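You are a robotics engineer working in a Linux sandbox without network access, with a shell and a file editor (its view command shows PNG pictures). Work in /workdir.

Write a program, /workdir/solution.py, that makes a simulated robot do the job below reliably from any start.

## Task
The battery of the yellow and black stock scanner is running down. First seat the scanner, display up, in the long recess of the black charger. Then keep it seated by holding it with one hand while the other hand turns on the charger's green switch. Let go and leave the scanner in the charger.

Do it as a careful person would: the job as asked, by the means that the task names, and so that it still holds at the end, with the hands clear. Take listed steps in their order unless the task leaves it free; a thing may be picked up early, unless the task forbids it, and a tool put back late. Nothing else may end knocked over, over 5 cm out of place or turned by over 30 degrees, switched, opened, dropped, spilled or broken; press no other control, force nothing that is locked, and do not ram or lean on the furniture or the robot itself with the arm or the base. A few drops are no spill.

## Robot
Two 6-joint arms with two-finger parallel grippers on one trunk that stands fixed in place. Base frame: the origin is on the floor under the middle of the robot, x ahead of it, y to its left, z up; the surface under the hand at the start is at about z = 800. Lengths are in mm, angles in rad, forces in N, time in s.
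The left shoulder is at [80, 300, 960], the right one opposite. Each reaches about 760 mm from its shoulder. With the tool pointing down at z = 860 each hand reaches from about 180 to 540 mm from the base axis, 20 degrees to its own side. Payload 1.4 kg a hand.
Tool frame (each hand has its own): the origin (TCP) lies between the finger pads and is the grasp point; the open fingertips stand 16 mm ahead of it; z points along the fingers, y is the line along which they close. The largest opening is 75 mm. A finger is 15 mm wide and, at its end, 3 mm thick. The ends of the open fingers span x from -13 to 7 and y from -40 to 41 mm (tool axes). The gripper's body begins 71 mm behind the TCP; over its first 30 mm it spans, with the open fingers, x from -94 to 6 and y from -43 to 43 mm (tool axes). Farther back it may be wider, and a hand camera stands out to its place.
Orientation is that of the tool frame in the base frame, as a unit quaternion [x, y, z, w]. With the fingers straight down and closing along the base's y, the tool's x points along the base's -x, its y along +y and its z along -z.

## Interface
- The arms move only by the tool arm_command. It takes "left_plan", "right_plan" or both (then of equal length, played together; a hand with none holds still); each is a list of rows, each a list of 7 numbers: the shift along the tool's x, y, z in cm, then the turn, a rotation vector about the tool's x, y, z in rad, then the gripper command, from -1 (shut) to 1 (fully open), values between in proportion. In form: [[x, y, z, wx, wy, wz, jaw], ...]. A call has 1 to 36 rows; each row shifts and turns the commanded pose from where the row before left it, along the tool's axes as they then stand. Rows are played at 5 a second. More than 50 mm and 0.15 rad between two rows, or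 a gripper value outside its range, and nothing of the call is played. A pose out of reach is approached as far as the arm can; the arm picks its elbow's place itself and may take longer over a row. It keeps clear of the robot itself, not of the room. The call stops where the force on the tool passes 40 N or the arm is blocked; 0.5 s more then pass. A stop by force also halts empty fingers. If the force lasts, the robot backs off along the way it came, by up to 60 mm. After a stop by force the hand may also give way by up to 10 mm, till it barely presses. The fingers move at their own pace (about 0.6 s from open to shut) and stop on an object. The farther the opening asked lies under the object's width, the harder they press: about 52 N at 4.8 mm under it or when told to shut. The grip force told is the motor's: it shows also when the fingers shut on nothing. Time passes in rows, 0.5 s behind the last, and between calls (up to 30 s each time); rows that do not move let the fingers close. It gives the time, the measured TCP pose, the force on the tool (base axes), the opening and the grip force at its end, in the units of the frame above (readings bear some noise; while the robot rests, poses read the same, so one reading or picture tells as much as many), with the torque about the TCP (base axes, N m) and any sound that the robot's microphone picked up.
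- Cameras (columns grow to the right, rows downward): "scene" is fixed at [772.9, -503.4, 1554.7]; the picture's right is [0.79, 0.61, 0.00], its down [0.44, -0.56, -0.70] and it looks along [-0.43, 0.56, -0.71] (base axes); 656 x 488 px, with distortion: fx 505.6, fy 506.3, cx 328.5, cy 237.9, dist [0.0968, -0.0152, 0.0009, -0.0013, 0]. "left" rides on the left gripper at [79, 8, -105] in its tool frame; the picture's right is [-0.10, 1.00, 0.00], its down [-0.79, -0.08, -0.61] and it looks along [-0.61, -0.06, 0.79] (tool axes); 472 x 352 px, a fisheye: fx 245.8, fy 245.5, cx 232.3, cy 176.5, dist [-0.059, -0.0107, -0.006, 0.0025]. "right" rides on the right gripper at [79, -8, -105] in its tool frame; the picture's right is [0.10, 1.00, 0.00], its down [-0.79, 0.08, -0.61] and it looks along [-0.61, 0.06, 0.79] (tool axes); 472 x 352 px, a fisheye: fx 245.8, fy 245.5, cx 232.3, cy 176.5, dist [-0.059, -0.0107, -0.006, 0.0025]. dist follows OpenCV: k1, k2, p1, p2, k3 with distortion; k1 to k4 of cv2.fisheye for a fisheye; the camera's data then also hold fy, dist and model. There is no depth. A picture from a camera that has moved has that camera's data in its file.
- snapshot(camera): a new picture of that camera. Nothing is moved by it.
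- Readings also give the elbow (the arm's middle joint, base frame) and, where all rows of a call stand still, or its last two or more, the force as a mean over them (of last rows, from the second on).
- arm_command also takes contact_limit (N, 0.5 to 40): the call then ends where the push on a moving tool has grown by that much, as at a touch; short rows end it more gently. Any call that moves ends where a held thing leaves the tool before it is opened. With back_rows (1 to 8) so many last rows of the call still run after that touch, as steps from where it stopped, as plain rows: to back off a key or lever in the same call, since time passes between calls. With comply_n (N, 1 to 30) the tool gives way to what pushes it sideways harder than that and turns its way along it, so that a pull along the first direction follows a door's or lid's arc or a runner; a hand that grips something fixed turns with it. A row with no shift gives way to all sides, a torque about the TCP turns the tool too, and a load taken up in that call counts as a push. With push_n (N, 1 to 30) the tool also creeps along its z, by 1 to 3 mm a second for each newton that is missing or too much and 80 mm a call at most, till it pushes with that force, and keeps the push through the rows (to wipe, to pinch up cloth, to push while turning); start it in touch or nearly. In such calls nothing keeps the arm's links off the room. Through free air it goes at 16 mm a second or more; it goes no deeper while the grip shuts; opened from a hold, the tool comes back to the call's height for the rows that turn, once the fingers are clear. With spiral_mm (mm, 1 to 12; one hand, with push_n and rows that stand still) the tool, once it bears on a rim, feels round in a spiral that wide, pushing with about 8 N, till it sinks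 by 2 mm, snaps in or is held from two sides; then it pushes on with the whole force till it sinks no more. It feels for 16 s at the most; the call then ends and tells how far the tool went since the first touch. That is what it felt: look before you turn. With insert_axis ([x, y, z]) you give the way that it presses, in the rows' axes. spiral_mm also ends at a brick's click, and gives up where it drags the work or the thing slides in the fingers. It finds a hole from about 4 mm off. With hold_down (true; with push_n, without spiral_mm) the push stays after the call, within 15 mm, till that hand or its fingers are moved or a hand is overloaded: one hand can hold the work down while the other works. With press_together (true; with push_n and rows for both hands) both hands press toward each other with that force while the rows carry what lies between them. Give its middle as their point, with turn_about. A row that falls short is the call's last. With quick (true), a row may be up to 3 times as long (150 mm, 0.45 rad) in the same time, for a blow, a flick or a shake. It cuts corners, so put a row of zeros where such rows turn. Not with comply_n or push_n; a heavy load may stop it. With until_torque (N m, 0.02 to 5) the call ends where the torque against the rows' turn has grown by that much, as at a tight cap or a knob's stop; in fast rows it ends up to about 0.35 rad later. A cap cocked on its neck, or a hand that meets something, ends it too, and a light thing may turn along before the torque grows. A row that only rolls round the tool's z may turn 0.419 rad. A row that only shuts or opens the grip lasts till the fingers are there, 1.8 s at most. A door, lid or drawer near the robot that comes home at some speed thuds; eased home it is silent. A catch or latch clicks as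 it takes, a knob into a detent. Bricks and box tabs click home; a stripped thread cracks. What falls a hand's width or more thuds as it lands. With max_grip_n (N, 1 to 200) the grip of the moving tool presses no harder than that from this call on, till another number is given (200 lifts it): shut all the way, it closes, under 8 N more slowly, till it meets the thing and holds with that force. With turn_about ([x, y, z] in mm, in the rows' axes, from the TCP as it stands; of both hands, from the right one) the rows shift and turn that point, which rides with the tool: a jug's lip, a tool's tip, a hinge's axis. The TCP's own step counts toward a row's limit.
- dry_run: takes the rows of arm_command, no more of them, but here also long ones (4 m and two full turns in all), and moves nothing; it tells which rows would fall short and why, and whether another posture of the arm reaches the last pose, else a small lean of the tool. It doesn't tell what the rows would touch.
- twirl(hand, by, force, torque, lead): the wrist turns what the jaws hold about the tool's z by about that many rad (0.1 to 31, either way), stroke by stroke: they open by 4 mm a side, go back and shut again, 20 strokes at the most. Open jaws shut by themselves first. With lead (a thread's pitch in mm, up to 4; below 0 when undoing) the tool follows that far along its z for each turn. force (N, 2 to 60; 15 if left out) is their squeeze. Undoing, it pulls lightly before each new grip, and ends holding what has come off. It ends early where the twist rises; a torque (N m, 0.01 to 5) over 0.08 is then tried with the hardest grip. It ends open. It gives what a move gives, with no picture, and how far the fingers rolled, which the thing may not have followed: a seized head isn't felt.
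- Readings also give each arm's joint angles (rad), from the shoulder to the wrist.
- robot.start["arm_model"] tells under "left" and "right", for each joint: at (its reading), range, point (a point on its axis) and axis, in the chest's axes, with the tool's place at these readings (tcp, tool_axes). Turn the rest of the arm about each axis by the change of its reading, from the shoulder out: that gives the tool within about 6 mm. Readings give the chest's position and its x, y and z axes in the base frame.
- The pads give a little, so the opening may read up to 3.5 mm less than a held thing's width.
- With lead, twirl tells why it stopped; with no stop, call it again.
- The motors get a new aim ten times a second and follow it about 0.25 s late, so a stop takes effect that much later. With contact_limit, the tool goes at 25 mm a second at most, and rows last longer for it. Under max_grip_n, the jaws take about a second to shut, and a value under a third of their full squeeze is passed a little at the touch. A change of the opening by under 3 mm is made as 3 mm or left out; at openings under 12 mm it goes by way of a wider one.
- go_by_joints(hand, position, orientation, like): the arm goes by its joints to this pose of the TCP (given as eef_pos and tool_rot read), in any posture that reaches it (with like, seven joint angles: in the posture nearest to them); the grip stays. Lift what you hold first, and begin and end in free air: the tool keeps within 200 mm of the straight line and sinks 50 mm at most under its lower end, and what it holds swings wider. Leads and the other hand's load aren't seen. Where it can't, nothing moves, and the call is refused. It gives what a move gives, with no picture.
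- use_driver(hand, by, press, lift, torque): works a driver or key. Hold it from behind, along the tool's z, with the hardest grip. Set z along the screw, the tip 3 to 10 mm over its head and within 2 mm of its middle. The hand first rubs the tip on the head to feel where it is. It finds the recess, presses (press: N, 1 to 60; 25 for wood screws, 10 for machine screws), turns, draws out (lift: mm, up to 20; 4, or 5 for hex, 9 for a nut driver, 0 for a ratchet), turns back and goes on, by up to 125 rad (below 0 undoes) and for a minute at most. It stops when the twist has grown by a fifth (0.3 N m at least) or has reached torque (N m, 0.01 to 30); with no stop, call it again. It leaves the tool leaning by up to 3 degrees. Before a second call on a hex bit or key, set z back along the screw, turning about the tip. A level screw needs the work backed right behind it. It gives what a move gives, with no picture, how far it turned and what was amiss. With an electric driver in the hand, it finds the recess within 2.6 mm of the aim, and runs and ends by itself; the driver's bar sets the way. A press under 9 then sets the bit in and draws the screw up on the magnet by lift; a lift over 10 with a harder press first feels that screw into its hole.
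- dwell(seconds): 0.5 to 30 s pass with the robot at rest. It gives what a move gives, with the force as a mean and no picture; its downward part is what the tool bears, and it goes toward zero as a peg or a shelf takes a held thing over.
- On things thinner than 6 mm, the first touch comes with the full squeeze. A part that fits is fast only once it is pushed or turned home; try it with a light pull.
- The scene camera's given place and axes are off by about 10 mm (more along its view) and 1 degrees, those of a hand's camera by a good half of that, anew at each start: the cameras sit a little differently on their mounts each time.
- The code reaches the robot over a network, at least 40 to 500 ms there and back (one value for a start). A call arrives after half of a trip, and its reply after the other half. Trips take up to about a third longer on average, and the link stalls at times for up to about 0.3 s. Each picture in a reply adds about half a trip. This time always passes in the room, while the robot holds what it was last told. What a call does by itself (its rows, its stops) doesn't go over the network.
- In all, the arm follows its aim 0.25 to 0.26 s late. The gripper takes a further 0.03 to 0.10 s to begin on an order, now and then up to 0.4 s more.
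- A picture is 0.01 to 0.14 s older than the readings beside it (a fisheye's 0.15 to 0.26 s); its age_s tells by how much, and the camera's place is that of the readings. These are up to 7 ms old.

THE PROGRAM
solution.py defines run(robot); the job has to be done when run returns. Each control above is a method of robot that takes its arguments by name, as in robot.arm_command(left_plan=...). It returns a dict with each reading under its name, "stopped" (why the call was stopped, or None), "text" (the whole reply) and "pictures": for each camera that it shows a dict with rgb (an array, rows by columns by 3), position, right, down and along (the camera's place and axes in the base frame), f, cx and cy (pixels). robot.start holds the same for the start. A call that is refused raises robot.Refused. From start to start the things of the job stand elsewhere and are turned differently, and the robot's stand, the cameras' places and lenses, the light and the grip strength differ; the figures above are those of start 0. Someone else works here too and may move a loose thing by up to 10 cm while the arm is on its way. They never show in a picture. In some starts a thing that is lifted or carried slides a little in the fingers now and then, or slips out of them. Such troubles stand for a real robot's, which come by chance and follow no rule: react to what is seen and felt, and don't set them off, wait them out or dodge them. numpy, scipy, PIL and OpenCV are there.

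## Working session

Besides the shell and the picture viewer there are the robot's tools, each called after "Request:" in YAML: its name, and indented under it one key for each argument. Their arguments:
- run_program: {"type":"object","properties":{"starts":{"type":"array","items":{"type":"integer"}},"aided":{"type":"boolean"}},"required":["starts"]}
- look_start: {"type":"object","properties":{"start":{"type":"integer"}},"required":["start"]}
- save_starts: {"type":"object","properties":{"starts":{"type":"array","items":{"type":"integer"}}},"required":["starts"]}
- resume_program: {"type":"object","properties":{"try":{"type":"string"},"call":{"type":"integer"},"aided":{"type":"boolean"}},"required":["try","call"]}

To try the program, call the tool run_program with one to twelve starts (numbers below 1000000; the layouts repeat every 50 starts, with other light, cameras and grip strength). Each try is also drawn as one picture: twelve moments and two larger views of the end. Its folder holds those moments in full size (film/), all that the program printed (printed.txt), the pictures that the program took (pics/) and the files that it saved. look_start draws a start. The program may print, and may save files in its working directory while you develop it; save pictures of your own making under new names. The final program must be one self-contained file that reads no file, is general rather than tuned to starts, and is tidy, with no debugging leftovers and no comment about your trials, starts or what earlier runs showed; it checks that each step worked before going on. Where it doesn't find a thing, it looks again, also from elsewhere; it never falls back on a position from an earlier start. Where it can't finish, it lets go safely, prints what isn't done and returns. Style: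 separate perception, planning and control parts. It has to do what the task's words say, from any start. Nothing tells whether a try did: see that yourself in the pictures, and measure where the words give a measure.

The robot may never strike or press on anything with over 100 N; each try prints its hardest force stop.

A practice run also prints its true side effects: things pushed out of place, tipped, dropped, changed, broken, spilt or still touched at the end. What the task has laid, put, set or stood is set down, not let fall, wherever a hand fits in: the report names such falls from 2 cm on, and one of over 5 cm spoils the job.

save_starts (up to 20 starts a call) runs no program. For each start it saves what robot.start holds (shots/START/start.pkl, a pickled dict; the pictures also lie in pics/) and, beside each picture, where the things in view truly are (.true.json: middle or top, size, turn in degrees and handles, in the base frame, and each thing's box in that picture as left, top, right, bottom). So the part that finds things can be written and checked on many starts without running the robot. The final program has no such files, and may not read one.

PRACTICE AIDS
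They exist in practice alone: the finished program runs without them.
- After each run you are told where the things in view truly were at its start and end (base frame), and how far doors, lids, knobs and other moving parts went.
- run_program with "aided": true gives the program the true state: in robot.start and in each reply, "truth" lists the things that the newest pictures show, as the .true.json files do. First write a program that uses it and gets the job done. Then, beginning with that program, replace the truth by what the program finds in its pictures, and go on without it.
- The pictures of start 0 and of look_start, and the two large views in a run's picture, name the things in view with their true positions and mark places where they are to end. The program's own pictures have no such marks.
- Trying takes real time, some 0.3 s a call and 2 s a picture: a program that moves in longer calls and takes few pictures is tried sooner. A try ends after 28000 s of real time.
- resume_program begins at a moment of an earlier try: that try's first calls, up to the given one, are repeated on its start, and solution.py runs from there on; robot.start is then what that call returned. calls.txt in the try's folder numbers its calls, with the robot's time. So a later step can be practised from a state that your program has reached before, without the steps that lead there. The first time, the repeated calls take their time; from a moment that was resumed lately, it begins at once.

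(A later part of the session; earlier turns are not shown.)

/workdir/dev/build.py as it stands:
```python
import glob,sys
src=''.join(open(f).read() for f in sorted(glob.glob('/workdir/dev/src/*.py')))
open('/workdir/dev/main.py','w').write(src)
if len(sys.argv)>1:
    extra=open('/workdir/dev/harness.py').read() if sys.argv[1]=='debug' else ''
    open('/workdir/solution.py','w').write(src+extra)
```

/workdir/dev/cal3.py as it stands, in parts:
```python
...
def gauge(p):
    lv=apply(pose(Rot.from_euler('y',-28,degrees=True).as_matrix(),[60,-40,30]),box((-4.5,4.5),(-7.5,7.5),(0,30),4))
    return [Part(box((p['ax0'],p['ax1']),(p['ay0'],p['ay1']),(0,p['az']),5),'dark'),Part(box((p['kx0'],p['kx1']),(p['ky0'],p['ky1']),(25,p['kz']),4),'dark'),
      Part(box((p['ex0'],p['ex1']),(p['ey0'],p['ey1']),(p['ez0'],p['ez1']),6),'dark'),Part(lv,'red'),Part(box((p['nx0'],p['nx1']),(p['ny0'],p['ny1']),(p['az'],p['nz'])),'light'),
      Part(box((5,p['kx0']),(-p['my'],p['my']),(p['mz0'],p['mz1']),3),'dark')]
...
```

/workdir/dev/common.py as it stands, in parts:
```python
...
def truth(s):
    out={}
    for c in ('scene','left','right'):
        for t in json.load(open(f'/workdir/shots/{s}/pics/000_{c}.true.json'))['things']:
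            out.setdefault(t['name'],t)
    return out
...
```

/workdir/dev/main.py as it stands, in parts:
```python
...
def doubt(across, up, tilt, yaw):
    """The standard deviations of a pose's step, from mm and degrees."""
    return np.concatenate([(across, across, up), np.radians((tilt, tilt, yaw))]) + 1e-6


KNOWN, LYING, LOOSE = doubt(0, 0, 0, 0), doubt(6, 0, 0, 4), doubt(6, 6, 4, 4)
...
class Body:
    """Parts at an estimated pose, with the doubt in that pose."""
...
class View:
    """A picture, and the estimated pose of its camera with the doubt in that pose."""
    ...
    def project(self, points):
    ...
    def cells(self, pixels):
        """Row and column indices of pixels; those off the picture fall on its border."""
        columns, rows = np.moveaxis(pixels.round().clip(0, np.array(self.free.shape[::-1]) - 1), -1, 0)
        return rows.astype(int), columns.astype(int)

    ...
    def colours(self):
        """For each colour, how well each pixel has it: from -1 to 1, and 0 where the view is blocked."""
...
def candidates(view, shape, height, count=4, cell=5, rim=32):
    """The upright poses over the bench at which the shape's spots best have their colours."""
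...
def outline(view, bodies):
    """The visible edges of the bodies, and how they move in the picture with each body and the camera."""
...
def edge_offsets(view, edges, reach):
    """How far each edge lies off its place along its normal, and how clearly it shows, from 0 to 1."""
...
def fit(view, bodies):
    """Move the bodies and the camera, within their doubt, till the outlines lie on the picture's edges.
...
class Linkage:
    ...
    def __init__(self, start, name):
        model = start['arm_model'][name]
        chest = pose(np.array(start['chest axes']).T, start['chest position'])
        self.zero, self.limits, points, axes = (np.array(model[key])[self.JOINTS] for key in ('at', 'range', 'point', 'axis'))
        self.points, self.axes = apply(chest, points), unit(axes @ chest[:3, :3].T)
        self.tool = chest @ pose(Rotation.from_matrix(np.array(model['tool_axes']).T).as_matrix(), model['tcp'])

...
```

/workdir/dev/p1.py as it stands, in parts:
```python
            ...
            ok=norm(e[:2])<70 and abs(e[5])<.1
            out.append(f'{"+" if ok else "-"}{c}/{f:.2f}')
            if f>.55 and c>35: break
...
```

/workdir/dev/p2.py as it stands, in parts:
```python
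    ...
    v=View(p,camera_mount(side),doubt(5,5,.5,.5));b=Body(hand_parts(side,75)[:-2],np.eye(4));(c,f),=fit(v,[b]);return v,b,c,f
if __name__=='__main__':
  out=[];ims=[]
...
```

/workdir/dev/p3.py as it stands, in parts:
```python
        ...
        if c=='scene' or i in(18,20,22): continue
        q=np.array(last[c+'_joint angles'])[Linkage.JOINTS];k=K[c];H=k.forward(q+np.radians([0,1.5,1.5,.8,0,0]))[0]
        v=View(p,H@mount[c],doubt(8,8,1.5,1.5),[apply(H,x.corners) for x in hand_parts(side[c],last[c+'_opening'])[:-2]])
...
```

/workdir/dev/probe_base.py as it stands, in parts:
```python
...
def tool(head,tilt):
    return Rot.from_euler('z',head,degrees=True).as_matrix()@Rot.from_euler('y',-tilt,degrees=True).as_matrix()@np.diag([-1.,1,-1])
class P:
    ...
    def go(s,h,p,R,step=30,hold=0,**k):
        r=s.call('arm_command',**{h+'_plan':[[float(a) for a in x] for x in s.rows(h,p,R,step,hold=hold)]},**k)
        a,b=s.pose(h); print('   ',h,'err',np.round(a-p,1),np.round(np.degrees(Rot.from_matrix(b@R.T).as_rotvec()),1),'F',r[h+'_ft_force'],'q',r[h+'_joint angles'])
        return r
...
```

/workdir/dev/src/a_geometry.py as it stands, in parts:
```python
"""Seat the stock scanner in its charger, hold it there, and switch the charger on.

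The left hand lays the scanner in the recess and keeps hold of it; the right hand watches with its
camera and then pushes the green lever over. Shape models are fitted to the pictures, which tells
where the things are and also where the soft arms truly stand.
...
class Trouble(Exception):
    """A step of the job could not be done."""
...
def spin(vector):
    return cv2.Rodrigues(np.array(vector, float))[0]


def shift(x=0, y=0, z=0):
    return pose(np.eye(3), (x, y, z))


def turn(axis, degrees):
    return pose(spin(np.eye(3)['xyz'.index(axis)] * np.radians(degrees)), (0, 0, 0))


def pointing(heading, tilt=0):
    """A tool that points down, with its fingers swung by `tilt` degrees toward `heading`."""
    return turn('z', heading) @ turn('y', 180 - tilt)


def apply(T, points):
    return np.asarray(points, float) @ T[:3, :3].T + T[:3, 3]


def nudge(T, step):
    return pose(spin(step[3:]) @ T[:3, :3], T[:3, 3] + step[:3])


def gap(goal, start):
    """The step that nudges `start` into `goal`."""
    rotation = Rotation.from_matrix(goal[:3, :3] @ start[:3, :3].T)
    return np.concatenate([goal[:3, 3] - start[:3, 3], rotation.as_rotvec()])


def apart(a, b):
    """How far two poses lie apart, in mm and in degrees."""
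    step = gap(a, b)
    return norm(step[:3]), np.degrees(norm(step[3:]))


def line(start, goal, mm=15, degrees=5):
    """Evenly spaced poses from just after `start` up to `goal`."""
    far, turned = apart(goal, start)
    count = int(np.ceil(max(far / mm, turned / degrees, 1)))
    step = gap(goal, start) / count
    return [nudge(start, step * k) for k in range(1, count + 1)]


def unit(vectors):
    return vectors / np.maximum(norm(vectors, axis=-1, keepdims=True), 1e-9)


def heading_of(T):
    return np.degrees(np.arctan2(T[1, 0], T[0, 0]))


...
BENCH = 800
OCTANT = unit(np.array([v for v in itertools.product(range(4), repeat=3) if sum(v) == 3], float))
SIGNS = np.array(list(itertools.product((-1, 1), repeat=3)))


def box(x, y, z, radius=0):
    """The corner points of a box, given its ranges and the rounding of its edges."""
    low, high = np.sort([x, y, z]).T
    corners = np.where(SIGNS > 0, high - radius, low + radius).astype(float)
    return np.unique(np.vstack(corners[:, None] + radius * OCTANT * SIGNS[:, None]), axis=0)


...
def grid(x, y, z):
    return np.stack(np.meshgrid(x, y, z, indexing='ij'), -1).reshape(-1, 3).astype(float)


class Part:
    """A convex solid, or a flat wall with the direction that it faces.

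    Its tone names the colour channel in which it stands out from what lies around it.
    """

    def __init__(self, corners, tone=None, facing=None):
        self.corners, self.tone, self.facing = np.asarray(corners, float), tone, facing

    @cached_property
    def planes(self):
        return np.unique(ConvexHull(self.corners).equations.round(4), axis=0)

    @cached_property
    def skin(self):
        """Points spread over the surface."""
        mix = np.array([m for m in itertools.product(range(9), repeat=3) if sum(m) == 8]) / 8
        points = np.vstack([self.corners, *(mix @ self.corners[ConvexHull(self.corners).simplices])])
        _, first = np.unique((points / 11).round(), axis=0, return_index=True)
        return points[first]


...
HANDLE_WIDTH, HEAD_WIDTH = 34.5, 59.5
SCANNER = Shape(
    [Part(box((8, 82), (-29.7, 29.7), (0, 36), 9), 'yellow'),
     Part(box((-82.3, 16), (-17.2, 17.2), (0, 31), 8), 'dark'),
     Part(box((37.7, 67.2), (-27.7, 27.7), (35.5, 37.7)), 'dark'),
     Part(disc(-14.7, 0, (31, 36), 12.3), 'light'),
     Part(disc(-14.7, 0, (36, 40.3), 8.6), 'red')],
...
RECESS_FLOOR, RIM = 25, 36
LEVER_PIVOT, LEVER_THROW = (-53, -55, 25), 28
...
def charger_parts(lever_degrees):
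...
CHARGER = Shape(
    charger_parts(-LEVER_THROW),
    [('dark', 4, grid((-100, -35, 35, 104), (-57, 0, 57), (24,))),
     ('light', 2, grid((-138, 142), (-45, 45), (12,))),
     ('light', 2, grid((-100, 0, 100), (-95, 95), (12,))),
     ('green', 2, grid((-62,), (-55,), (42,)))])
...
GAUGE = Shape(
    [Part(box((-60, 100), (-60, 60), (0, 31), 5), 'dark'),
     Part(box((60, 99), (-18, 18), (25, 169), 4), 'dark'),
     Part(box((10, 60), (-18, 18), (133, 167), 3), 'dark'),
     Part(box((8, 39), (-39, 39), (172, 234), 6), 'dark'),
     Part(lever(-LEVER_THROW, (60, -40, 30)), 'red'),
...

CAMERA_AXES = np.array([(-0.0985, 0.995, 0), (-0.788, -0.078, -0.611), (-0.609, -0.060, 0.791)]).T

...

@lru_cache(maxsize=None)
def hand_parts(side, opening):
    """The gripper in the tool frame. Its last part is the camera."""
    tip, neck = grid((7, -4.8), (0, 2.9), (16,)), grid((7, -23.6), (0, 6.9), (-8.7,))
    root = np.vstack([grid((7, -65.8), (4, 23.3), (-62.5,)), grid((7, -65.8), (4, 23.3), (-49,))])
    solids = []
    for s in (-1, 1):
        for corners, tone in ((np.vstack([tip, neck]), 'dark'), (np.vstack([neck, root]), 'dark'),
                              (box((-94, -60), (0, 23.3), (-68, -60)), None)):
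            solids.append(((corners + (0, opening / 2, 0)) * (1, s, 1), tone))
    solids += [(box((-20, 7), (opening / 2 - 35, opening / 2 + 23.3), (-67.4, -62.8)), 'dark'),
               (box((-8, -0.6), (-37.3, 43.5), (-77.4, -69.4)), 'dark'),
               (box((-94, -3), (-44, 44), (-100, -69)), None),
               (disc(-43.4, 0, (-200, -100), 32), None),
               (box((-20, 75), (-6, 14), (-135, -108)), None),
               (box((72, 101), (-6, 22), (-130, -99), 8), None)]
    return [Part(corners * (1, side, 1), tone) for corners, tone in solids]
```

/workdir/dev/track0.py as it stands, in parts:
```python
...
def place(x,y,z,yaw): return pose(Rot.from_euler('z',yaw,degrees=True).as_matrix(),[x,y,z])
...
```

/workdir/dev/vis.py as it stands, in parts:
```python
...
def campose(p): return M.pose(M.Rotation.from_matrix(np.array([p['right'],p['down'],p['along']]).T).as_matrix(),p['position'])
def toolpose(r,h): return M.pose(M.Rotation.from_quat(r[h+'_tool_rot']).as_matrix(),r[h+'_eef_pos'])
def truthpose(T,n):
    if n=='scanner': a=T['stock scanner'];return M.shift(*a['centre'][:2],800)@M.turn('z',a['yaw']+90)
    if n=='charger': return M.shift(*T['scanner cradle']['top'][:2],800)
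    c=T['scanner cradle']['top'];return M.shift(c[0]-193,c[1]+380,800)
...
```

View /workdir/view/a.png

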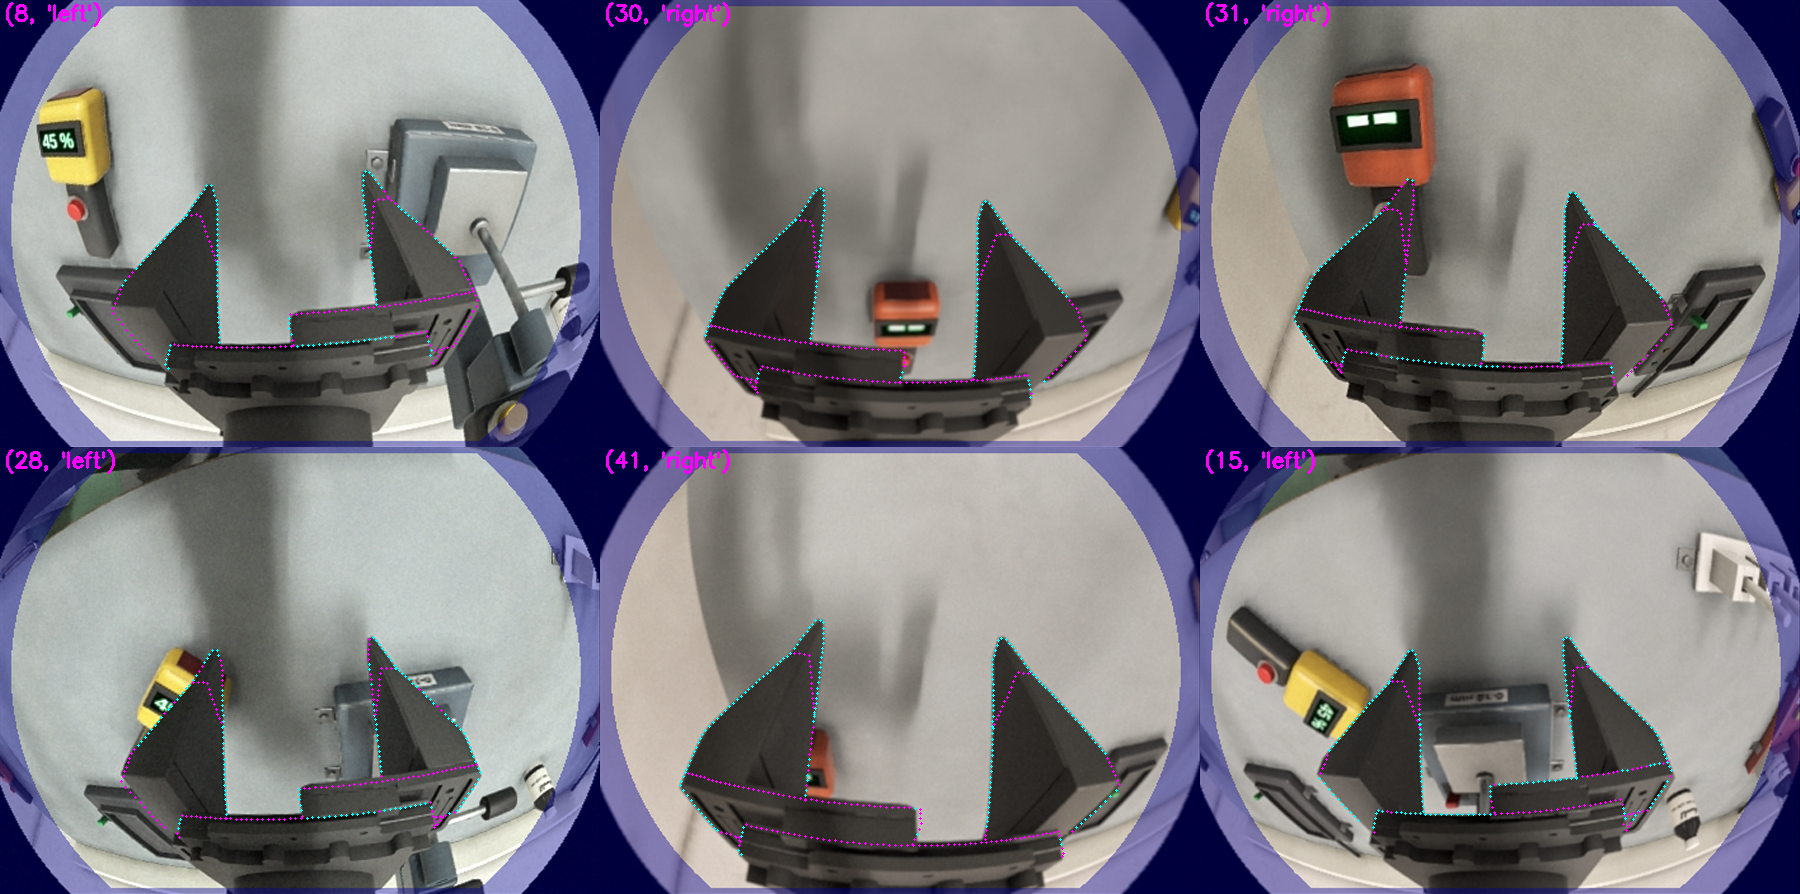

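```bash
cd /workdir/dev; rm src/c_kin.py; python - <<'EOF'
p='src/a_geometry.py';s=open(p).read()
a=s.index("CAMERA_AXES =");b=s.index("@lru_cache")
s=s[:a]+'''SHAPES = {'scanner': SCANNER, 'charger': CHARGER, 'gauge': GAUGE}

# The bench, the robot's chest and pole, and the room left to other things on either side of the work.
SURROUNDINGS = [Part(box((150, 1000), (-900, 900), (700, BENCH))),
                Part(box((-150, 140), (-500, 500), (700, 850))),
                Part(box((-40, 40), (-40, 40), (850, 1600))),
                Part(box((200, 900), (-900, -235), (BENCH, 845))),
                Part(box((200, 900), (460, 900), (BENCH, 920)))]


'''+s[b:]
s=s.replace('''    """The gripper in the tool frame. Its last part is the camera."""''','''    """The gripper in the tool frame; side is 1 for left, -1 for right. The last two parts bear the camera."""''')
s=s.replace("(box((72, 101), (-6, 22), (-130, -99), 8), None)]","(apply(shift(86, 8, -114) @ turn('y', -38), 12.5 * SIGNS), None)]")
s=s.replace("(box((-20, 7), (opening","(box((-20, 7.8), (opening")
s=s.replace("SIGNS = np.array(list(itertools.product((-1, 1), repeat=3)))","SIGNS = np.array(list(itertools.product((-1, 1), repeat=3)))\nBALL = unit(np.array([v for v in itertools.product((-1, 0, 1), repeat=3) if any(v)], float))")
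s=s.replace('''def heading_of(T):
    return np.degrees(np.arctan2(T[1, 0], T[0, 0]))
''','''def bearing(vector):
    """The direction of a vector seen from above, in degrees."""
    return np.degrees(np.arctan2(vector[1], vector[0]))
''')
s=s.replace('''    @cached_property
    def skin''','''    @cached_property
    def bounds(self):
        """How far it reaches in each direction of BALL."""
        return (self.corners @ BALL.T).max(0)

    @cached_property
    def skin''')
open(p,'w').write(s)
EOF
cat > src/c_sight.py <<'EOF'
def camera_pose(picture):
    axes = np.array([picture['right'], picture['down'], picture['along']]).T
    return pose(Rotation.from_matrix(axes).as_matrix(), picture['position'])


def true_mount(picture, tool, side, opening):
    """A hand camera's pose in the tool frame, found from how it sees its own fingers."""
    given = inv(tool) @ camera_pose(picture)
    view = View(picture, given, doubt(5, 5, 0.5, 0.5))
    (count, _), = fit(view, [Body(hand_parts(side, opening)[:-2], np.eye(4))])
    return view.T if count > 80 else given


def colour_share(view, colour, points):
    """How well the points have this colour in the picture, from -1 to 1."""
    return view.colours[colour][view.cells(view.project(points))].mean()


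def lever_angle(view, charger):
    """The lean of the green lever in degrees, from -LEVER_THROW (off) to LEVER_THROW (on); or None."""
    angles = np.arange(-32, 33, 4)
    core = grid((-2, 2), (-4, 0, 4), (12, 17, 22, 27))
    shares = np.array([colour_share(view, 'green', apply(charger @ shift(*LEVER_PIVOT) @ turn('y', a), core))
                       for a in angles])
    return angles[shares > shares.max() - 0.1].mean() if shares.max() > max(0.3, shares.min() + 0.5) else None


class Sight:
    """Takes the pictures and keeps what they have shown."""

    def __init__(self, robot, hands):
        self.robot, self.hands = robot, hands
        self.things = {}

    def view(self, camera):
        picture = self.robot.snapshot(camera=camera)['pictures'][camera]
        blockers = [apply(body.T, part.corners) for name, hand in self.hands.items() if name != camera
                    for body in hand.bodies() for part in body.parts]
        if camera not in self.hands:
            return View(picture, camera_pose(picture), doubt(15, 15, 0.8, 0.8), blockers)
        hand = self.hands[camera]
        blockers += [apply(hand.pose, part.corners) for part in hand.parts[:-2]]
        return View(picture, hand.pose @ hand.mount, doubt(7, 7, 1.5, 1.5), blockers)

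    def locate(self, camera, name, guess=None, search=True):
        """Look for a thing: near a guess (a Body) first, then all over the bench.

        When it is found, all that the picture tells is kept: its pose and that of the hand that
        bears the camera. Returns the view, or None.
        """
        view, shape = self.view(camera), SHAPES[name]
        guesses = [guess] if guess else []
        if search:
            found = (self.resting(name, T) for T in candidates(view, shape, BENCH))
            guesses = itertools.chain(guesses, found)
        expected = view.T
        for body in guesses:
            things = {other: Body(thing.parts, thing.T, thing.spread) for other, thing in self.things.items()
                      if other != 'scanner'}
            things[name] = Body(body.parts, body.T, body.spread)
            view.T = expected
            count, share = dict(zip(things, fit(view, list(things.values()))))[name]
            colour, _, points = shape.spots[0]
            if count >= 35 and share >= 0.58 and colour_share(view, colour, apply(things[name].T, points)) > 0:
                self.things.update(things)
                if camera in self.hands:
                    self.hands[camera].seen_at(view.T @ inv(self.hands[camera].mount))
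                return view
        return None

    def resting(self, name, T):
        """A guess at a thing that rests at about this pose: flat on the bench, or anyhow on the charger."""
        flat = shift(*T[:2, 3], BENCH) @ turn('z', bearing(T[:3, 0]))
        if name == 'scanner' and 'charger' in self.things:
            skin = apply(flat, np.vstack([part.skin for part in SCANNER.parts]))
            if Obstacles([self.things['charger']]).clearance(skin) < -4:
                return Body(SCANNER.parts, T, LOOSE)
        return Body(SHAPES[name].parts, flat, LYING)


EOF
cat > src/d_planning.py <<'EOF'
# ======================================================================================
# Planning
# ======================================================================================

class Linkage:
    """The joints of one arm, from the robot's own model of it."""

    JOINTS = [0, 1, 3, 4, 5, 6]

    def __init__(self, start, name):
        model = start['arm_model'][name]
        chest = pose(np.array(start['chest axes']).T, start['chest position'])
        self.zero, limits, points, axes = (np.array(model[key])[self.JOINTS]
                                           for key in ('at', 'range', 'point', 'axis'))
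        self.low, self.high = limits[:, 0] + (0.1, 0.1, 0.3, 0.1, 0.1, 0.1), limits[:, 1] - 0.1
        self.points, self.axes = apply(chest, points), unit(axes @ chest[:3, :3].T)
        self.tool = chest @ pose(Rotation.from_matrix(np.array(model['tool_axes']).T).as_matrix(), model['tcp'])

    def forward(self, joints):
        """The tool's pose, and for each joint a point on its axis and that axis."""
        T, points, axes = np.eye(4), [], []
        for point, axis, angle in zip(self.points, self.axes, joints - self.zero):
            points.append(apply(T, point))
            axes.append(T[:3, :3] @ axis)
            rotation = spin(axis * angle)
            T = T @ pose(rotation, point - rotation @ point)
        return T @ self.tool, np.array(points), np.array(axes)

    def solve(self, goal, joints=None):
        """The joint angles, near `joints` if given, that put the tool at `goal`; None if out of reach."""
        if joints is None:
            swing = bearing(goal[:3, 3] - self.points[0]) - bearing(self.tool[:3, 3] - self.points[0])
            roll = (bearing(goal[:3, 1]) - bearing(self.tool[:3, 1]) - swing + 180) % 360 - 180
            joints = self.zero + np.radians([swing, 0, 0, 0, 0, roll]) * self.axes[:, 2]
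        for _ in range(25):
            T, points, axes = self.forward(joints)
            error = gap(goal, T) * (1, 1, 1, 200, 200, 200)
            if norm(error) < 0.5:
                return joints if np.all((joints > self.low) & (joints < self.high)) else None
            J = np.hstack([np.cross(axes, T[:3, 3] - points), 200 * axes])
            step = np.linalg.solve(J @ J.T + 4 * np.eye(6), J @ error)
            joints = joints + step / max(1, 2 * np.abs(step).max())
        return None

    def links(self, joints):
        """The arm from the elbow to the wrist and, last, the upper arm, as rods: (end, end, radius)."""
        T, points, _ = self.forward(joints)
        wrist = apply(T, (-43.4, 0, -166.7))
        return [(wrist, wrist + 70 * unit(points[4] - wrist), 40), (points[3], wrist, 38),
                (points[2], points[3], 50), (points[1], points[2], 40)]


class Obstacles:
    """Bodies to keep clear of."""

    def __init__(self, bodies):
        solids = [(body.T, part) for body in bodies for part in body.parts if not part.facing]
        normals = np.array([BALL @ T[:3, :3].T for T, _ in solids])
        bounds = np.array([part.bounds + n @ T[:3, 3] for (T, part), n in zip(solids, normals)])
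        self.normals, self.bounds = normals.astype(np.float32), bounds.astype(np.float32)[..., None]

    def clearance(self, points, radii=0):
        """The least distance from balls at these points to the bodies; below 0 inside them."""
        return ((self.normals @ points.T.astype(np.float32) - self.bounds).max(1) - radii).min()


class Planner:
    """Finds ways among the bodies for a hand with its fingers at one opening, and for what it holds."""

    def __init__(self, hand, bodies, opening, held=None):
        self.hand = hand
        self.obstacles = Obstacles([*bodies, Body(SURROUNDINGS, np.eye(4))])
        skin = [part.skin for part in hand_parts(hand.side, opening)]
        if held is not None:
            skin += [apply(held, part.skin) for part in SCANNER.parts[:2]]
        self.skin = np.vstack(skin)

    def check(self, T, near=None):
        """The joint angles and the clearance with the hand at T."""
        joints = self.hand.linkage.solve(self.hand.reading_at(T), near)
        if joints is None:
            return None, -np.inf
        rods = self.hand.linkage.links(joints)[:-1]
        points = np.vstack([apply(T, self.skin)] + [np.linspace(a, b, 8) for a, b, _ in rods])
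        radii = np.concatenate([np.zeros(len(self.skin))] + [np.full(8, radius) for *_, radius in rods])
        return joints, self.obstacles.clearance(points, radii)

    def clearances(self, poses):
        joints = None
        for T in poses:
            joints, clearance = self.check(T, joints)
            yield clearance

    def route(self, start, goal, level=False, margin=15, tries=80):
        """The poses to pass, in straight lines, from start to goal; None if no way is found.

        The margin may shrink toward ends that are themselves tight. A level route keeps its height.
        """
        ends = [(T, min(self.check(T)[1], margin) - 2) for T in (start, goal)]
        if ends[1][1] < -2:
            return None
        for stops in itertools.islice(self._detours(start, goal, level), tries):
            poses = [T for a, b in zip([start] + stops, stops) for T in line(a, b, 20, 8)]
            if all(clearance > min(margin, *(tight + 0.15 * apart(T, end)[0] for end, tight in ends))
                   for T, clearance in zip(poses, self.clearances(poses))):
                return stops
        return None

    @staticmethod
    def _detours(start, goal, level):
        """The straight way, then ways round one stop that lies farther and farther off it."""
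        yield [goal]
        random = np.random.default_rng(0)
        for count in itertools.count():
            size = min(40 + 3 * count, 200)
            step = gap(goal, start) * random.uniform(0, 1, 2).repeat(3)
            aside = random.uniform((-1, -1, 0, 0, 0, -0.012), (1, 1, 0 if level else 1.2, 0, 0, 0.012)) * size
            yield [nudge(nudge(start, step), aside), goal]


def raised(T, height):
    return shift(z=height) @ T


# A grip is the tool's pose in the scanner's frame. The goal is the scanner's pose; None for the recess.
Move = namedtuple('Move', 'grip width opening way_there goal')
HOVER, CARRY, OVER_RIM = 65, 28, 22


def seat_of(charger):
    return charger @ shift(z=RECESS_FLOOR)


def gate_of(charger):
    """Where the scanner waits before the charger, high enough to pass over the rim."""
    return seat_of(charger) @ shift(-212, 0, OVER_RIM)


def seating_grips(hand, things):
    """The grips on the handle with which the hand reaches the recess, the easiest first."""
    charger = things['charger'].T
    planner = Planner(hand, [things['charger']], round(HANDLE_WIDTH))
    rated = []
    for x, tilt in itertools.product((-45, -55, -62), (25, 32, 38, 44, 48, 51, 54)):
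        grip = shift(x, 0, 21.5) @ pointing(0, tilt)
        checks = [planner.check(T @ grip) for T in (seat_of(charger), raised(seat_of(charger), 30), gate_of(charger))]
        if all(clearance > 1 for _, clearance in checks):
            elbow = min(joints[2] for joints, _ in checks)
            rated.append((tilt - 0.5 * x + 100 * max(0.8 - elbow, 0), grip))
    return [grip for _, grip in sorted(rated, key=lambda pair: pair[0])][:6]


def turning_grips():
    """Grips from above, with the scanner's width there, for moving it to a better place."""
    for tilt, heading, x in itertools.product((0, 18, -18, 35, -35), (0, 180), (-34, -48, -62)):
        yield shift(x, 0, 22) @ pointing(heading, tilt), HANDLE_WIDTH
    for tilt, heading in itertools.product((0, 18, -18, 35, -35), (0, 180)):
        yield shift(48, 0, 23) @ pointing(heading, tilt), HEAD_WIDTH


def fitting_opening(hand, things, grip, width, margin):
    """The widest opening with which the hand can come down to this grip; or None."""
    T = things['scanner'].T @ grip
    for opening in ((64, 54, 47) if width == HANDLE_WIDTH else (75,)):
        others = Planner(hand, [body for name, body in things.items() if name != 'scanner'], opening)
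        whole = Planner(hand, list(things.values()), opening)
        descent = line(raised(T, HOVER), T)
        if (all(clearance > 3 for clearance in whole.clearances(descent[::-1]))
                and all(clearance > margin for clearance in others.clearances(raised(P, margin) for P in descent))):
            return opening
    return None


def staging_places(hand, things, grips):
    """Places on the bench from which the scanner can be taken straight to the recess."""
    for x, y, heading in sorted(itertools.product((-225, -260, -290), (0, 50, 100, -50), (0, -25, -50, 25)),
                                key=lambda place: abs(place[0] + 225) + abs(place[1]) + 2 * abs(place[2])):
        T = things['charger'].T @ shift(x, y) @ turn('z', heading)
        if fitting_opening(hand, {**things, 'scanner': Body(SCANNER.parts, T)}, grips[0], HANDLE_WIDTH, 20):
            yield T


def plan_move(hand, other_arm, things):
    """How to take the scanner to the recess or, failing that, to a place from where that can be done."""
    scanner, charger = things['scanner'].T, things['charger'].T
    fixed = [body for name, body in things.items() if name != 'scanner'] + other_arm
    grips = seating_grips(hand, things)
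    if not grips:
        raise Trouble('the recess is out of reach')

    def moves(grip, width, goals, margin):
        opening = fitting_opening(hand, things, grip, width, margin)
        start = scanner @ grip
        way = opening and Planner(hand, fixed + [things['scanner']], opening).route(hand.pose, raised(start, HOVER))
        carrier = Planner(hand, fixed, round(width), inv(grip))
        for goal in goals if way else ():
            end = gate_of(charger) if goal is None else raised(goal, CARRY)
            if carrier.route(raised(start, CARRY), end @ grip, level=True, tries=40):
                yield Move(grip, width, opening, way, goal)

    def all_moves():
        for grip in grips:
            yield from moves(grip, HANDLE_WIDTH, [None], 10)
        places = list(itertools.islice(staging_places(hand, things, grips), 12))
        for margin in (10, 4):
            for grip, width in turning_grips():
                yield from moves(grip, width, places, margin)

    move = next(all_moves(), None)
    if move is None:
        raise Trouble('the hand finds no way to the scanner')
    return move


EOF
cat > src/e_control.py <<'EOF'
# ======================================================================================
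# Control
# ======================================================================================

class Hand:
    """One arm with its gripper. Poses are true poses: the known error of the readings is taken out."""

    def __init__(self, robot, readings, name):
        self.robot, self.readings, self.name = robot, readings, name
        self.side = 1 if name == 'left' else -1
        self.linkage = Linkage(readings, name)
        self.jaw = 1.0
        self.error = np.array([0, 0, 0, 0, np.radians(3.5), 0])  # in axes that swing with the shoulder
        self.mount = true_mount(readings['pictures'][name], self.reading, self.side, self.opening)

    @property
    def reading(self):
        rotation = Rotation.from_quat(self.readings[f'{self.name}_tool_rot'])
        return pose(rotation.as_matrix(), self.readings[f'{self.name}_eef_pos'])

    @property
    def pose(self):
        return nudge(self.reading, self._offset(self.reading))

    @property
    def opening(self):
        return max(0, round(self.readings[f'{self.name}_opening']))

    @property
    def parts(self):
        return hand_parts(self.side, self.opening)

    def bodies(self):
        joints = np.array(self.readings[f'{self.name}_joint angles'])[Linkage.JOINTS]
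        rods = [Part(np.vstack([a + radius * BALL, b + radius * BALL])) for a, b, radius in self.linkage.links(joints)]
        return [Body(self.parts, self.pose), Body(rods, np.eye(4))]

    def _swing(self, T):
        return np.kron(np.eye(2), turn('z', bearing(T[:3, 3] - self.linkage.points[0]))[:3, :3])

    def _offset(self, T):
        """The step from the reading to the true pose near T. The arm droops as it reaches out."""
        reach = norm((T[:3, 3] - self.linkage.points[0])[:2])
        return self._swing(T) @ (self.error + (0, 0, -0.04 * max(reach - 330, 0), 0, 0, 0))

    def reading_at(self, T):
        return nudge(T, -self._offset(T))

    def seen_at(self, T):
        self.error = self.error + self._swing(T).T @ gap(T, self.pose)

    def _play(self, rows, **options):
        """Play rows of tool steps; returns why they were stopped, or None."""
        for first in range(0, len(rows), 36):
            plan = [[*map(float, row), self.jaw] for row in rows[first:first + 36]]
            reply = self.robot.arm_command(**{f'{self.name}_plan': plan}, **options)
            self.readings.update(reply)
            if reply['stopped']:
                return reply['stopped']
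        return None

    def move(self, stops, pace=22, **options):
        """Go through the poses in straight lines, at up to `pace` mm a row; returns why it stopped, or None."""
        here, rows = self.reading, []
        for stop in stops:
            start, whole = here, gap(self.reading_at(stop), here)
            count = int(np.ceil(1.5 * max(norm(whole[:3]), 220 * norm(whole[3:]), 1) / pace))
            for share in np.linspace(0, 1, count + 1)[1:]:
                there = nudge(start, whole * share ** 2 * (3 - 2 * share))
                step = gap(there, here).reshape(2, 3) @ here[:3, :3]
                rows.append(np.concatenate([step[0] / 10, step[1]]))
                here = there
        return self._play(rows + [np.zeros(6)], **options)

    def go(self, stops, pace=22, within=None):
        """Move through free air and, if asked, make up for the joints' friction to end within so many mm."""
        stopped = self.move(stops, pace)
        for _ in range(3 if within else 0):
            far, turned = apart(self.pose, stops[-1])
            if stopped or (far < within and turned < within / 2):
                break
            stopped = self.move(stops[-1:], pace)
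        if stopped:
            raise Trouble(f'the {self.name} hand was stopped: {stopped}')

    def set_fingers(self, opening):
        self.jaw = opening / 37.5 - 1
        self._play([np.zeros(6)] * 3)


class Job:
    """The steps of the job."""

    VANTAGES = [shift(330, 130, 1020) @ pointing(-25, 35), shift(330, 150, 1040) @ pointing(35, 25),
                shift(330, 90, 1060) @ pointing(-10, 0), shift(400, 60, 1000) @ pointing(-10, 30),
                shift(330, 60, 1000) @ pointing(60, 10)]

    def __init__(self, robot):
        readings = dict(robot.start)
        self.left, self.right = Hand(robot, readings, 'left'), Hand(robot, readings, 'right')
        self.sight = Sight(robot, {'left': self.left, 'right': self.right})
        self.things = self.sight.things
        self.held = None  # the scanner's pose in the left tool's frame while it is gripped

    def planner(self, hand):
        other = self.right if hand is self.left else self.left
        carrying = hand is self.left and self.held is not None
        bodies = [body for name, body in self.things.items() if not (carrying and name == 'scanner')]
        return Planner(hand, bodies + other.bodies(), hand.opening, self.held if carrying else None)

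    def travel(self, hand, goals, level=False, pace=22, within=None):
        """Go to the first of the goals to which there is a free way."""
        planner = self.planner(hand)
        way = next(filter(None, (planner.route(hand.pose, goal, level) for goal in goals)), None)
        if not way:
            raise Trouble(f'the {hand.name} hand finds no free way')
        hand.go(way, pace, within)

    def survey(self):
        """Find the charger, then the gauge."""
        self.left.go([shift(-20, -40, 60) @ self.left.pose])
        for vantage in self.VANTAGES:
            self.travel(self.left, [vantage])
            if 'charger' not in self.things:
                self.sight.locate('scene', 'charger')
                seen = self.things.pop('charger', None)
                if self.sight.locate('left', 'charger', seen and Body(seen.parts, seen.T, doubt(20, 0, 0, 0.7))):
                    self.things['charger'].spread = KNOWN
            elif self.sight.locate('left', 'gauge') or self.sight.locate('scene', 'gauge'):
                self.things['gauge'].spread = doubt(3, 0, 0, 1)
                break
        if 'charger' not in self.things:
            raise Trouble('the charger was not found')

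    def watch(self):
        """Bring the right hand to where its camera sees the charger and the bench before it."""
        charger = self.things['charger'].T
        self.travel(self.right, [charger @ shift(x, -150, 175) @ pointing(heading, 38)
                                 for x in (-70, -110) for heading in (80, 65)])

    def find_scanner(self):
        for vantage in [None] + self.VANTAGES:
            if vantage is not None:
                self.travel(self.left, [vantage, raised(vantage, 50)])
            last = self.things.get('scanner')
            guess = last and self.sight.resting('scanner', last.T)
            if any(self.sight.locate(camera, 'scanner', guess) for camera in ('left', 'right', 'scene')):
                return
        raise Trouble('the scanner was not found')

    def grasp(self, move):
        """Come down on the scanner in stages, looking before each, and grip it."""
        self.left.set_fingers(move.opening)
        self.left.go(move.way_there)
        planned = self.things['scanner'].T
        for height in (HOVER, 36, 0):
            guess = self.sight.resting('scanner', self.things['scanner'].T)
            if not self.sight.locate('left', 'scanner', guess):
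                raise Trouble('the scanner is no longer under the hand')
            far, turned = apart(self.things['scanner'].T, planned)
            if far > 25 or turned > 10:
                raise Trouble('the scanner has moved')
            self.left.go([raised(self.things['scanner'].T @ move.grip, height)], 10, within=2.5 if height else 1.5)
        self.left.set_fingers(0)
        self.held = inv(move.grip)
        if abs(self.left.opening + 1.5 - move.width) > 4:
            raise Trouble('the fingers did not close on the scanner')

    def track(self):
        """Measure how the scanner lies in the fingers; returns its pose."""
        for camera in ('right', 'scene', 'left'):
            if self.sight.locate(camera, 'scanner', Body(SCANNER.parts, self.left.pose @ self.held, LOOSE), False):
                self.held = inv(self.left.pose) @ self.things['scanner'].T
                return self.things['scanner'].T
        raise Trouble('the scanner is not seen in the hand')

    def carry(self, goal):
        self.left.go([raised(self.left.pose, CARRY)], 10, within=5)
        self.travel(self.left, [goal @ inv(self.held)], level=True, pace=16, within=5)

    def press_down(self, goal):
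        """Lower the scanner to its goal and a little beyond, so that it rests there."""
        self.left.go([goal @ inv(self.held)], 6)
        self.left.move([raised(goal @ inv(self.held), -3)], 4)

    def release(self, opening):
        self.left.set_fingers(opening)
        if self.held is not None:
            self.things['scanner'].T, self.held = self.left.pose @ self.held, None
        self.left.go([raised(self.left.pose, HOVER + 10)], 14)

    def seated(self):
        step = gap(inv(seat_of(self.things['charger'].T)) @ self.things['scanner'].T, np.eye(4))
        return np.all(np.abs(step) < (7, 5, 2.5, *np.radians((3, 2, 4))))

    def insert(self):
        seat = seat_of(self.things['charger'].T)
        self.track()
        for _ in range(3):
            above = raised(seat, OVER_RIM)
            for _ in range(5):
                self.left.go([above @ inv(self.held)], 12, within=2)
                far, turned = apart(self.track(), above)
                if far < 2.5 and turned < 1.2:
                    break
            self.press_down(seat)
            self.track()
            if self.seated():
                return
            self.left.go([raised(self.left.pose, OVER_RIM)], 8)
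        raise Trouble('the scanner does not go into the recess')

    def seat_scanner(self):
        for _ in range(4):
            self.find_scanner()
            move = plan_move(self.left, self.right.bodies(), self.things)
            self.grasp(move)
            if move.goal is None:
                self.carry(gate_of(self.things['charger'].T))
                return self.insert()
            self.carry(raised(move.goal, CARRY))
            self.press_down(move.goal)
            self.release(move.opening)

    def switch_on(self):
        charger = self.things['charger'].T
        attitude = pointing(50, 50) @ turn('z', 90) @ shift(4.8, -2.9, -16)

        def tip_at(x, y=0, z=0):
            return charger @ shift(*LEVER_PIVOT) @ shift(x, 4 + y, 18 + z) @ attitude

        self.right.set_fingers(0)
        self.travel(self.right, [tip_at(-45, -25, 25)])
        for stop in (tip_at(-35, -5, 5), tip_at(-26), tip_at(-26)):
            self.sight.locate('right', 'charger', self.things['charger'], False)
            self.right.go([stop], 10, within=1.5)
        self.right.move([tip_at(6)], 4)
        self.right.move([tip_at(6)], 4)
        self.right.go([tip_at(-30), tip_at(-45, -25, 25)], 10)
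        self.watch()
        for camera in ('right', 'scene'):
            view = self.sight.locate(camera, 'charger', Body(charger_parts(None), charger), False)
            print(camera, view and lever_angle(view, charger))


def run(robot):
    job = Job(robot)
    job.survey()
    job.watch()
    job.seat_scanner()
    job.switch_on()
    job.release(47)
EOF
cat > harness.py <<'EOF'


# ---------------------------------------------------------------- development harness
import pickle, time, traceback
def _f(v): v=np.array(v,float);return np.r_[v[:3],np.degrees(v[3:])].round(1).tolist()
def _p(T): return f'{T[:3,3].round(1).tolist()} ypr{Rotation.from_matrix(T[:3,:3]).as_euler("ZYX",degrees=True).round(1).tolist()}'
class _Rec:
    def __init__(s,robot): s.robot=robot;s.start=robot.start;s.Refused=robot.Refused;s.log=[('start',{},robot.start)];s.truth={}
    def __getattr__(s,name):
        def call(**k):
            r=getattr(s.robot,name)(**k);s.log.append((name,k,r));n=len(s.log)-1
            for t in r.get('truth') or []: s.truth[t['name']]=t
            if name in('arm_command','dwell'):
                h='right' if 'right_plan' in k else 'left';pl=k.get(h+'_plan',[]);o={a:b for a,b in k.items() if 'plan' not in a}
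                known={'stopped','text','t','pictures','truth','chest position','chest axes'}
                ex={a:b for a,b in r.items() if a not in known and not a.startswith(('left_','right_'))}
                print(f'  #{n} t{r["t"]:.0f} {h} {len(pl)}r {o or ""} pos{r[h+"_eef_pos"]} F{r[h+"_ft_force"]} op{r[h+"_opening"]} g{r[h+"_grasp_force"]} q3 {r[h+"_joint angles"][3]}',r['stopped'] or '',ex or '')
            return r
        return call
def _draw(v,bodies,path):
    e=outline(v,bodies);rgb=v.lens['rgb'].copy();rgb[~v.free]=(rgb[~v.free]*0.75+[0,0,40]).astype(np.uint8);z=1.5
    im=cv2.warpAffine(rgb,np.array([[z,0,0],[0,z,0]]),(int(rgb.shape[1]*z),int(rgb.shape[0]*z)),flags=cv2.INTER_CUBIC)
    if len(e.pixels):
        off,w=edge_offsets(v,e,2)
        for u,o,c in zip(e.pixels,off,w): cv2.circle(im,tuple((u*z).round().astype(int)),1,(0,255,255) if c>0.3 and abs(o)<1 else (255,0,255),-1)
    cv2.imwrite(path,im[:,:,::-1],[1,85])
def _install():
    g=globals();fit0=fit;last=[]
    def fit1(v,b):
        r=fit0(v,b);last.append((v,b,r));return r
    g['fit']=fit1;loc0=Sight.locate
    def loc(s,camera,name,*a,**k):
        last.clear();t=time.process_time();r=loc0(s,camera,name,*a,**k);n=len(s.robot.log)-1
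        msg=f'  #{n} look {camera} {name} '+' '.join('['+' '.join(f'{c}/{f:.2f}' for c,f in x[2])+']' for x in last)
        if r:
            T=s.things[name].T;msg+=' '+_p(T)
            if name!='charger' and 'charger' in s.things:
                C=s.things['charger'].T;msg+=' rel '+_p(inv(C)@T);tr=s.robot.truth
                if name=='scanner' and 'stock scanner' in tr and 'scanner cradle' in tr:
                    q=tr['stock scanner'];c=np.array(tr['scanner cradle']['top'])-[0,0,25]
                    msg+=f' ERR {(apply(inv(C)@T,(0,0,18))-(np.array(q["centre"])-c)).round(1).tolist()} tilt{q["tilt"]}'
            if camera in s.hands: msg+=f' handerr{_f(s.hands[camera]._swing(s.hands[camera].reading).T@s.hands[camera]._offset(s.hands[camera].reading))}'
        else: msg+=' NOT FOUND'
        print(msg,f'{time.process_time()-t:.1f}s')
        if last: x=last[-1] if r else last[0];_draw(x[0],x[1],f'fit_{n:03d}_{camera}.jpg')
        return r
    Sight.locate=loc;pm0=plan_move
    def pm(*a,**k):
        t=time.process_time();m=pm0(*a,**k);print('PLAN grip',_p(m.grip@turn('y',180)),'open',m.opening,'goal',m.goal is not None and _p(m.goal),f'{time.process_time()-t:.1f}s');return m
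    g['plan_move']=pm;tr0=Trouble.__init__
    def tr(s,*a): print('TROUBLE',a);tr0(s,*a)
    Trouble.__init__=tr
    for n,f in list(vars(Job).items()):
        if callable(f) and not n.startswith('_') and n not in('planner','track','seated','travel') and not isinstance(f,staticmethod):
            def w(s,*a,_g=f,_n=n,**k): print('>>',_n);return _g(s,*a,**k)
            setattr(Job,n,w)
    go0=Hand.move
    def mv(s,stops,*a,**k):
        r=go0(s,stops,*a,**k);print('       err',_f(gap(s.pose,stops[-1])),f'{len(stops)} stops' if len(stops)>1 else '');return r
    Hand.move=mv
_install();_run=run
def run(robot):
    rec=_Rec(robot)
    try: _run(rec)
    except Exception: print(traceback.format_exc())
    finally: pickle.dump(rec.log,open('log.pkl','wb'))
EOF
python build.py debug; cat > q1.py <<'EOF'
from common import *
from vis import *
from main import *
import main,time,sys
main.true_mount=lambda *a:np.eye(4)
def put(h,T):
    q=h.linkage.solve(h.reading_at(T));R=h.reading_at(T);j=np.zeros(7);j[Linkage.JOINTS]=q
    h.readings.update({h.name+'_eef_pos':R[:3,3],h.name+'_tool_rot':Rotation.from_matrix(R[:3,:3]).as_quat(),h.name+'_joint angles':j})
def _p(T): return f'{T[:3,3].round().tolist()} {Rotation.from_matrix(T[:3,:3]).as_euler("ZYX",degrees=True).round().tolist()}'
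def setup(s):
    class R: start=start(s)
    T=truth(s);j=Job(R)
    for n in SHAPES: j.things[n]=Body(SHAPES[n].parts,truthpose(T,n))
    return j
if __name__=='__main__':
  for s in (map(int,sys.argv[1:]) if sys.argv[1:] else range(50)):
    j=setup(s);L=j.left;pl=j.planner(L);a=L.pose;b=shift(-20,-40,60)@a
    c=[min(pl.clearances(line(x,y))) for x,y in((a,b),(b,j.VANTAGES[0]),(j.VANTAGES[0],j.VANTAGES[1]))]
    put(L,j.VANTAGES[1]);j.right.go=lambda way,*a:put(j.right,way[-1]);j.watch();t=time.time()
    try:
        m=plan_move(L,j.right.bodies(),j.things);o=f'grip {_p(m.grip@turn("y",180))} op{m.opening} way{len(m.way_there)} goal '+('seat' if m.goal is None else _p(inv(j.things["charger"].T)@m.goal))
    except Trouble as e: o=str(e)
    print(s,round(pl.check(a)[1]),np.round(c),'sc',_p(j.things['scanner'].T)[:-10],o,round(time.time()-t,1))
EOF
python q1.py
```

```text
0 -1 [ 10.  46. 111.] sc [313.0, 248.0, 800.0] [-82.0, grip [-34.0, 0.0, 22.0] [0.0, -0.0, 0.0] op64 way1 goal [-260.0, 0.0, 0.0] [0.0, 0.0, 0.0] 0.7
1 41 [ 39.  85. 151.] sc [341.0, 87.0, 800.0] [-77.0, grip [-45.0, 0.0, 22.0] [0.0, -44.0, 0.0] op64 way1 goal seat 0.3
2 18 [ 33.  76. 151.] sc [313.0, -8.0, 800.0] [-22.0, grip [-34.0, 0.0, 22.0] [0.0, -0.0, 0.0] op64 way1 goal [-225.0, 0.0, 0.0] [0.0, 0.0, 0.0] 0.4
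3 40 [ 37.  82. 151.] sc [305.0, 197.0, 800.0] [-130.0, grip [-34.0, 0.0, 22.0] [0.0, -0.0, 0.0] op64 way1 goal [-225.0, 0.0, 0.0] [0.0, 0.0, 0.0] 0.4
4 18 [ 32.  74. 151.] sc [533.0, 209.0, 800.0] [-22.0, grip [-55.0, 0.0, 22.0] [0.0, -38.0, 0.0] op64 way1 goal seat 0.5
5 43 [ 41.  87. 151.] sc [329.0, 105.0, 800.0] [168.0, grip [-34.0, 0.0, 22.0] [180.0, -0.0, 0.0] op64 way1 goal [-260.0, 0.0, 0.0] [25.0, 0.0, 0.0] 0.5
6 40 [ 40.  88. 151.] sc [386.0, 85.0, 800.0] [-74.0, grip [-45.0, 0.0, 22.0] [0.0, -44.0, 0.0] op64 way1 goal seat 0.3
7 6 [ 14.  52. 151.] sc [416.0, 150.0, 800.0] [111.0, grip [-34.0, 0.0, 22.0] [180.0, -0.0, 0.0] op64 way1 goal [-225.0, 0.0, 0.0] [25.0, 0.0, 0.0] 0.6
8 40 [ 37.  82. 151.] sc [408.0, 117.0, 800.0] [168.0, grip [-34.0, 0.0, 22.0] [180.0, -0.0, 0.0] op64 way1 goal [-225.0, 0.0, 0.0] [25.0, 0.0, 0.0] 0.5
9 20 [ 33.  74. 151.] sc [380.0, 108.0, 800.0] [-86.0, grip [-55.0, 0.0, 22.0] [0.0, -38.0, 0.0] op64 way1 goal seat 0.2
10 45 [ 49.  96. 151.] sc [314.0, 61.0, 800.0] [-110.0, grip [-62.0, 0.0, 22.0] [0.0, -54.0, 0.0] op64 way1 goal seat 0.4
11 19 [ 34.  76. 151.] sc [437.0, 73.0, 800.0] [-49.0, grip [-55.0, 0.0, 22.0] [0.0, -38.0, 0.0] op64 way1 goal seat 0.2
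12 17 [ 33.  74. 151.] sc [306.0, -40.0, 800.0] [32.0, grip [-34.0, 0.0, 22.0] [0.0, -0.0, 0.0] op64 way1 goal [-225.0, 0.0, 0.0] [0.0, 0.0, 0.0] 0.4
13 2 [ 13.  49. 111.] sc [322.0, 123.0, 800.0] [107.0, grip [-34.0, 0.0, 22.0] [180.0, -0.0, 0.0] op64 way1 goal [-225.0, 0.0, 0.0] [25.0, 0.0, 0.0] 0.6
14 42 [ 48.  93. 151.] sc [525.0, 102.0, 800.0] [-51.0, grip [-62.0, 0.0, 22.0] [0.0, -54.0, 0.0] op64 way1 goal seat 0.4
15 -1 [ 10.  47. 111.] sc [335.0, 112.0, 800.0] [41.0, grip [-45.0, 0.0, 22.0] [0.0, -54.0, 0.0] op64 way1 goal seat 0.3
16 -1 [ 10.  47. 111.] sc [527.0, 92.0, 800.0] [-100.0, grip [-48.0, 0.0, 22.0] [0.0, -0.0, 0.0] op64 way2 goal [-260.0, 0.0, 0.0] [0.0, 0.0, 0.0] 1.5
17 42 [ 48.  94. 151.] sc [359.0, 161.0, 800.0] [172.0, grip [-34.0, 0.0, 22.0] [180.0, -0.0, 0.0] op64 way1 goal [-225.0, 0.0, 0.0] [25.0, 0.0, 0.0] 0.6
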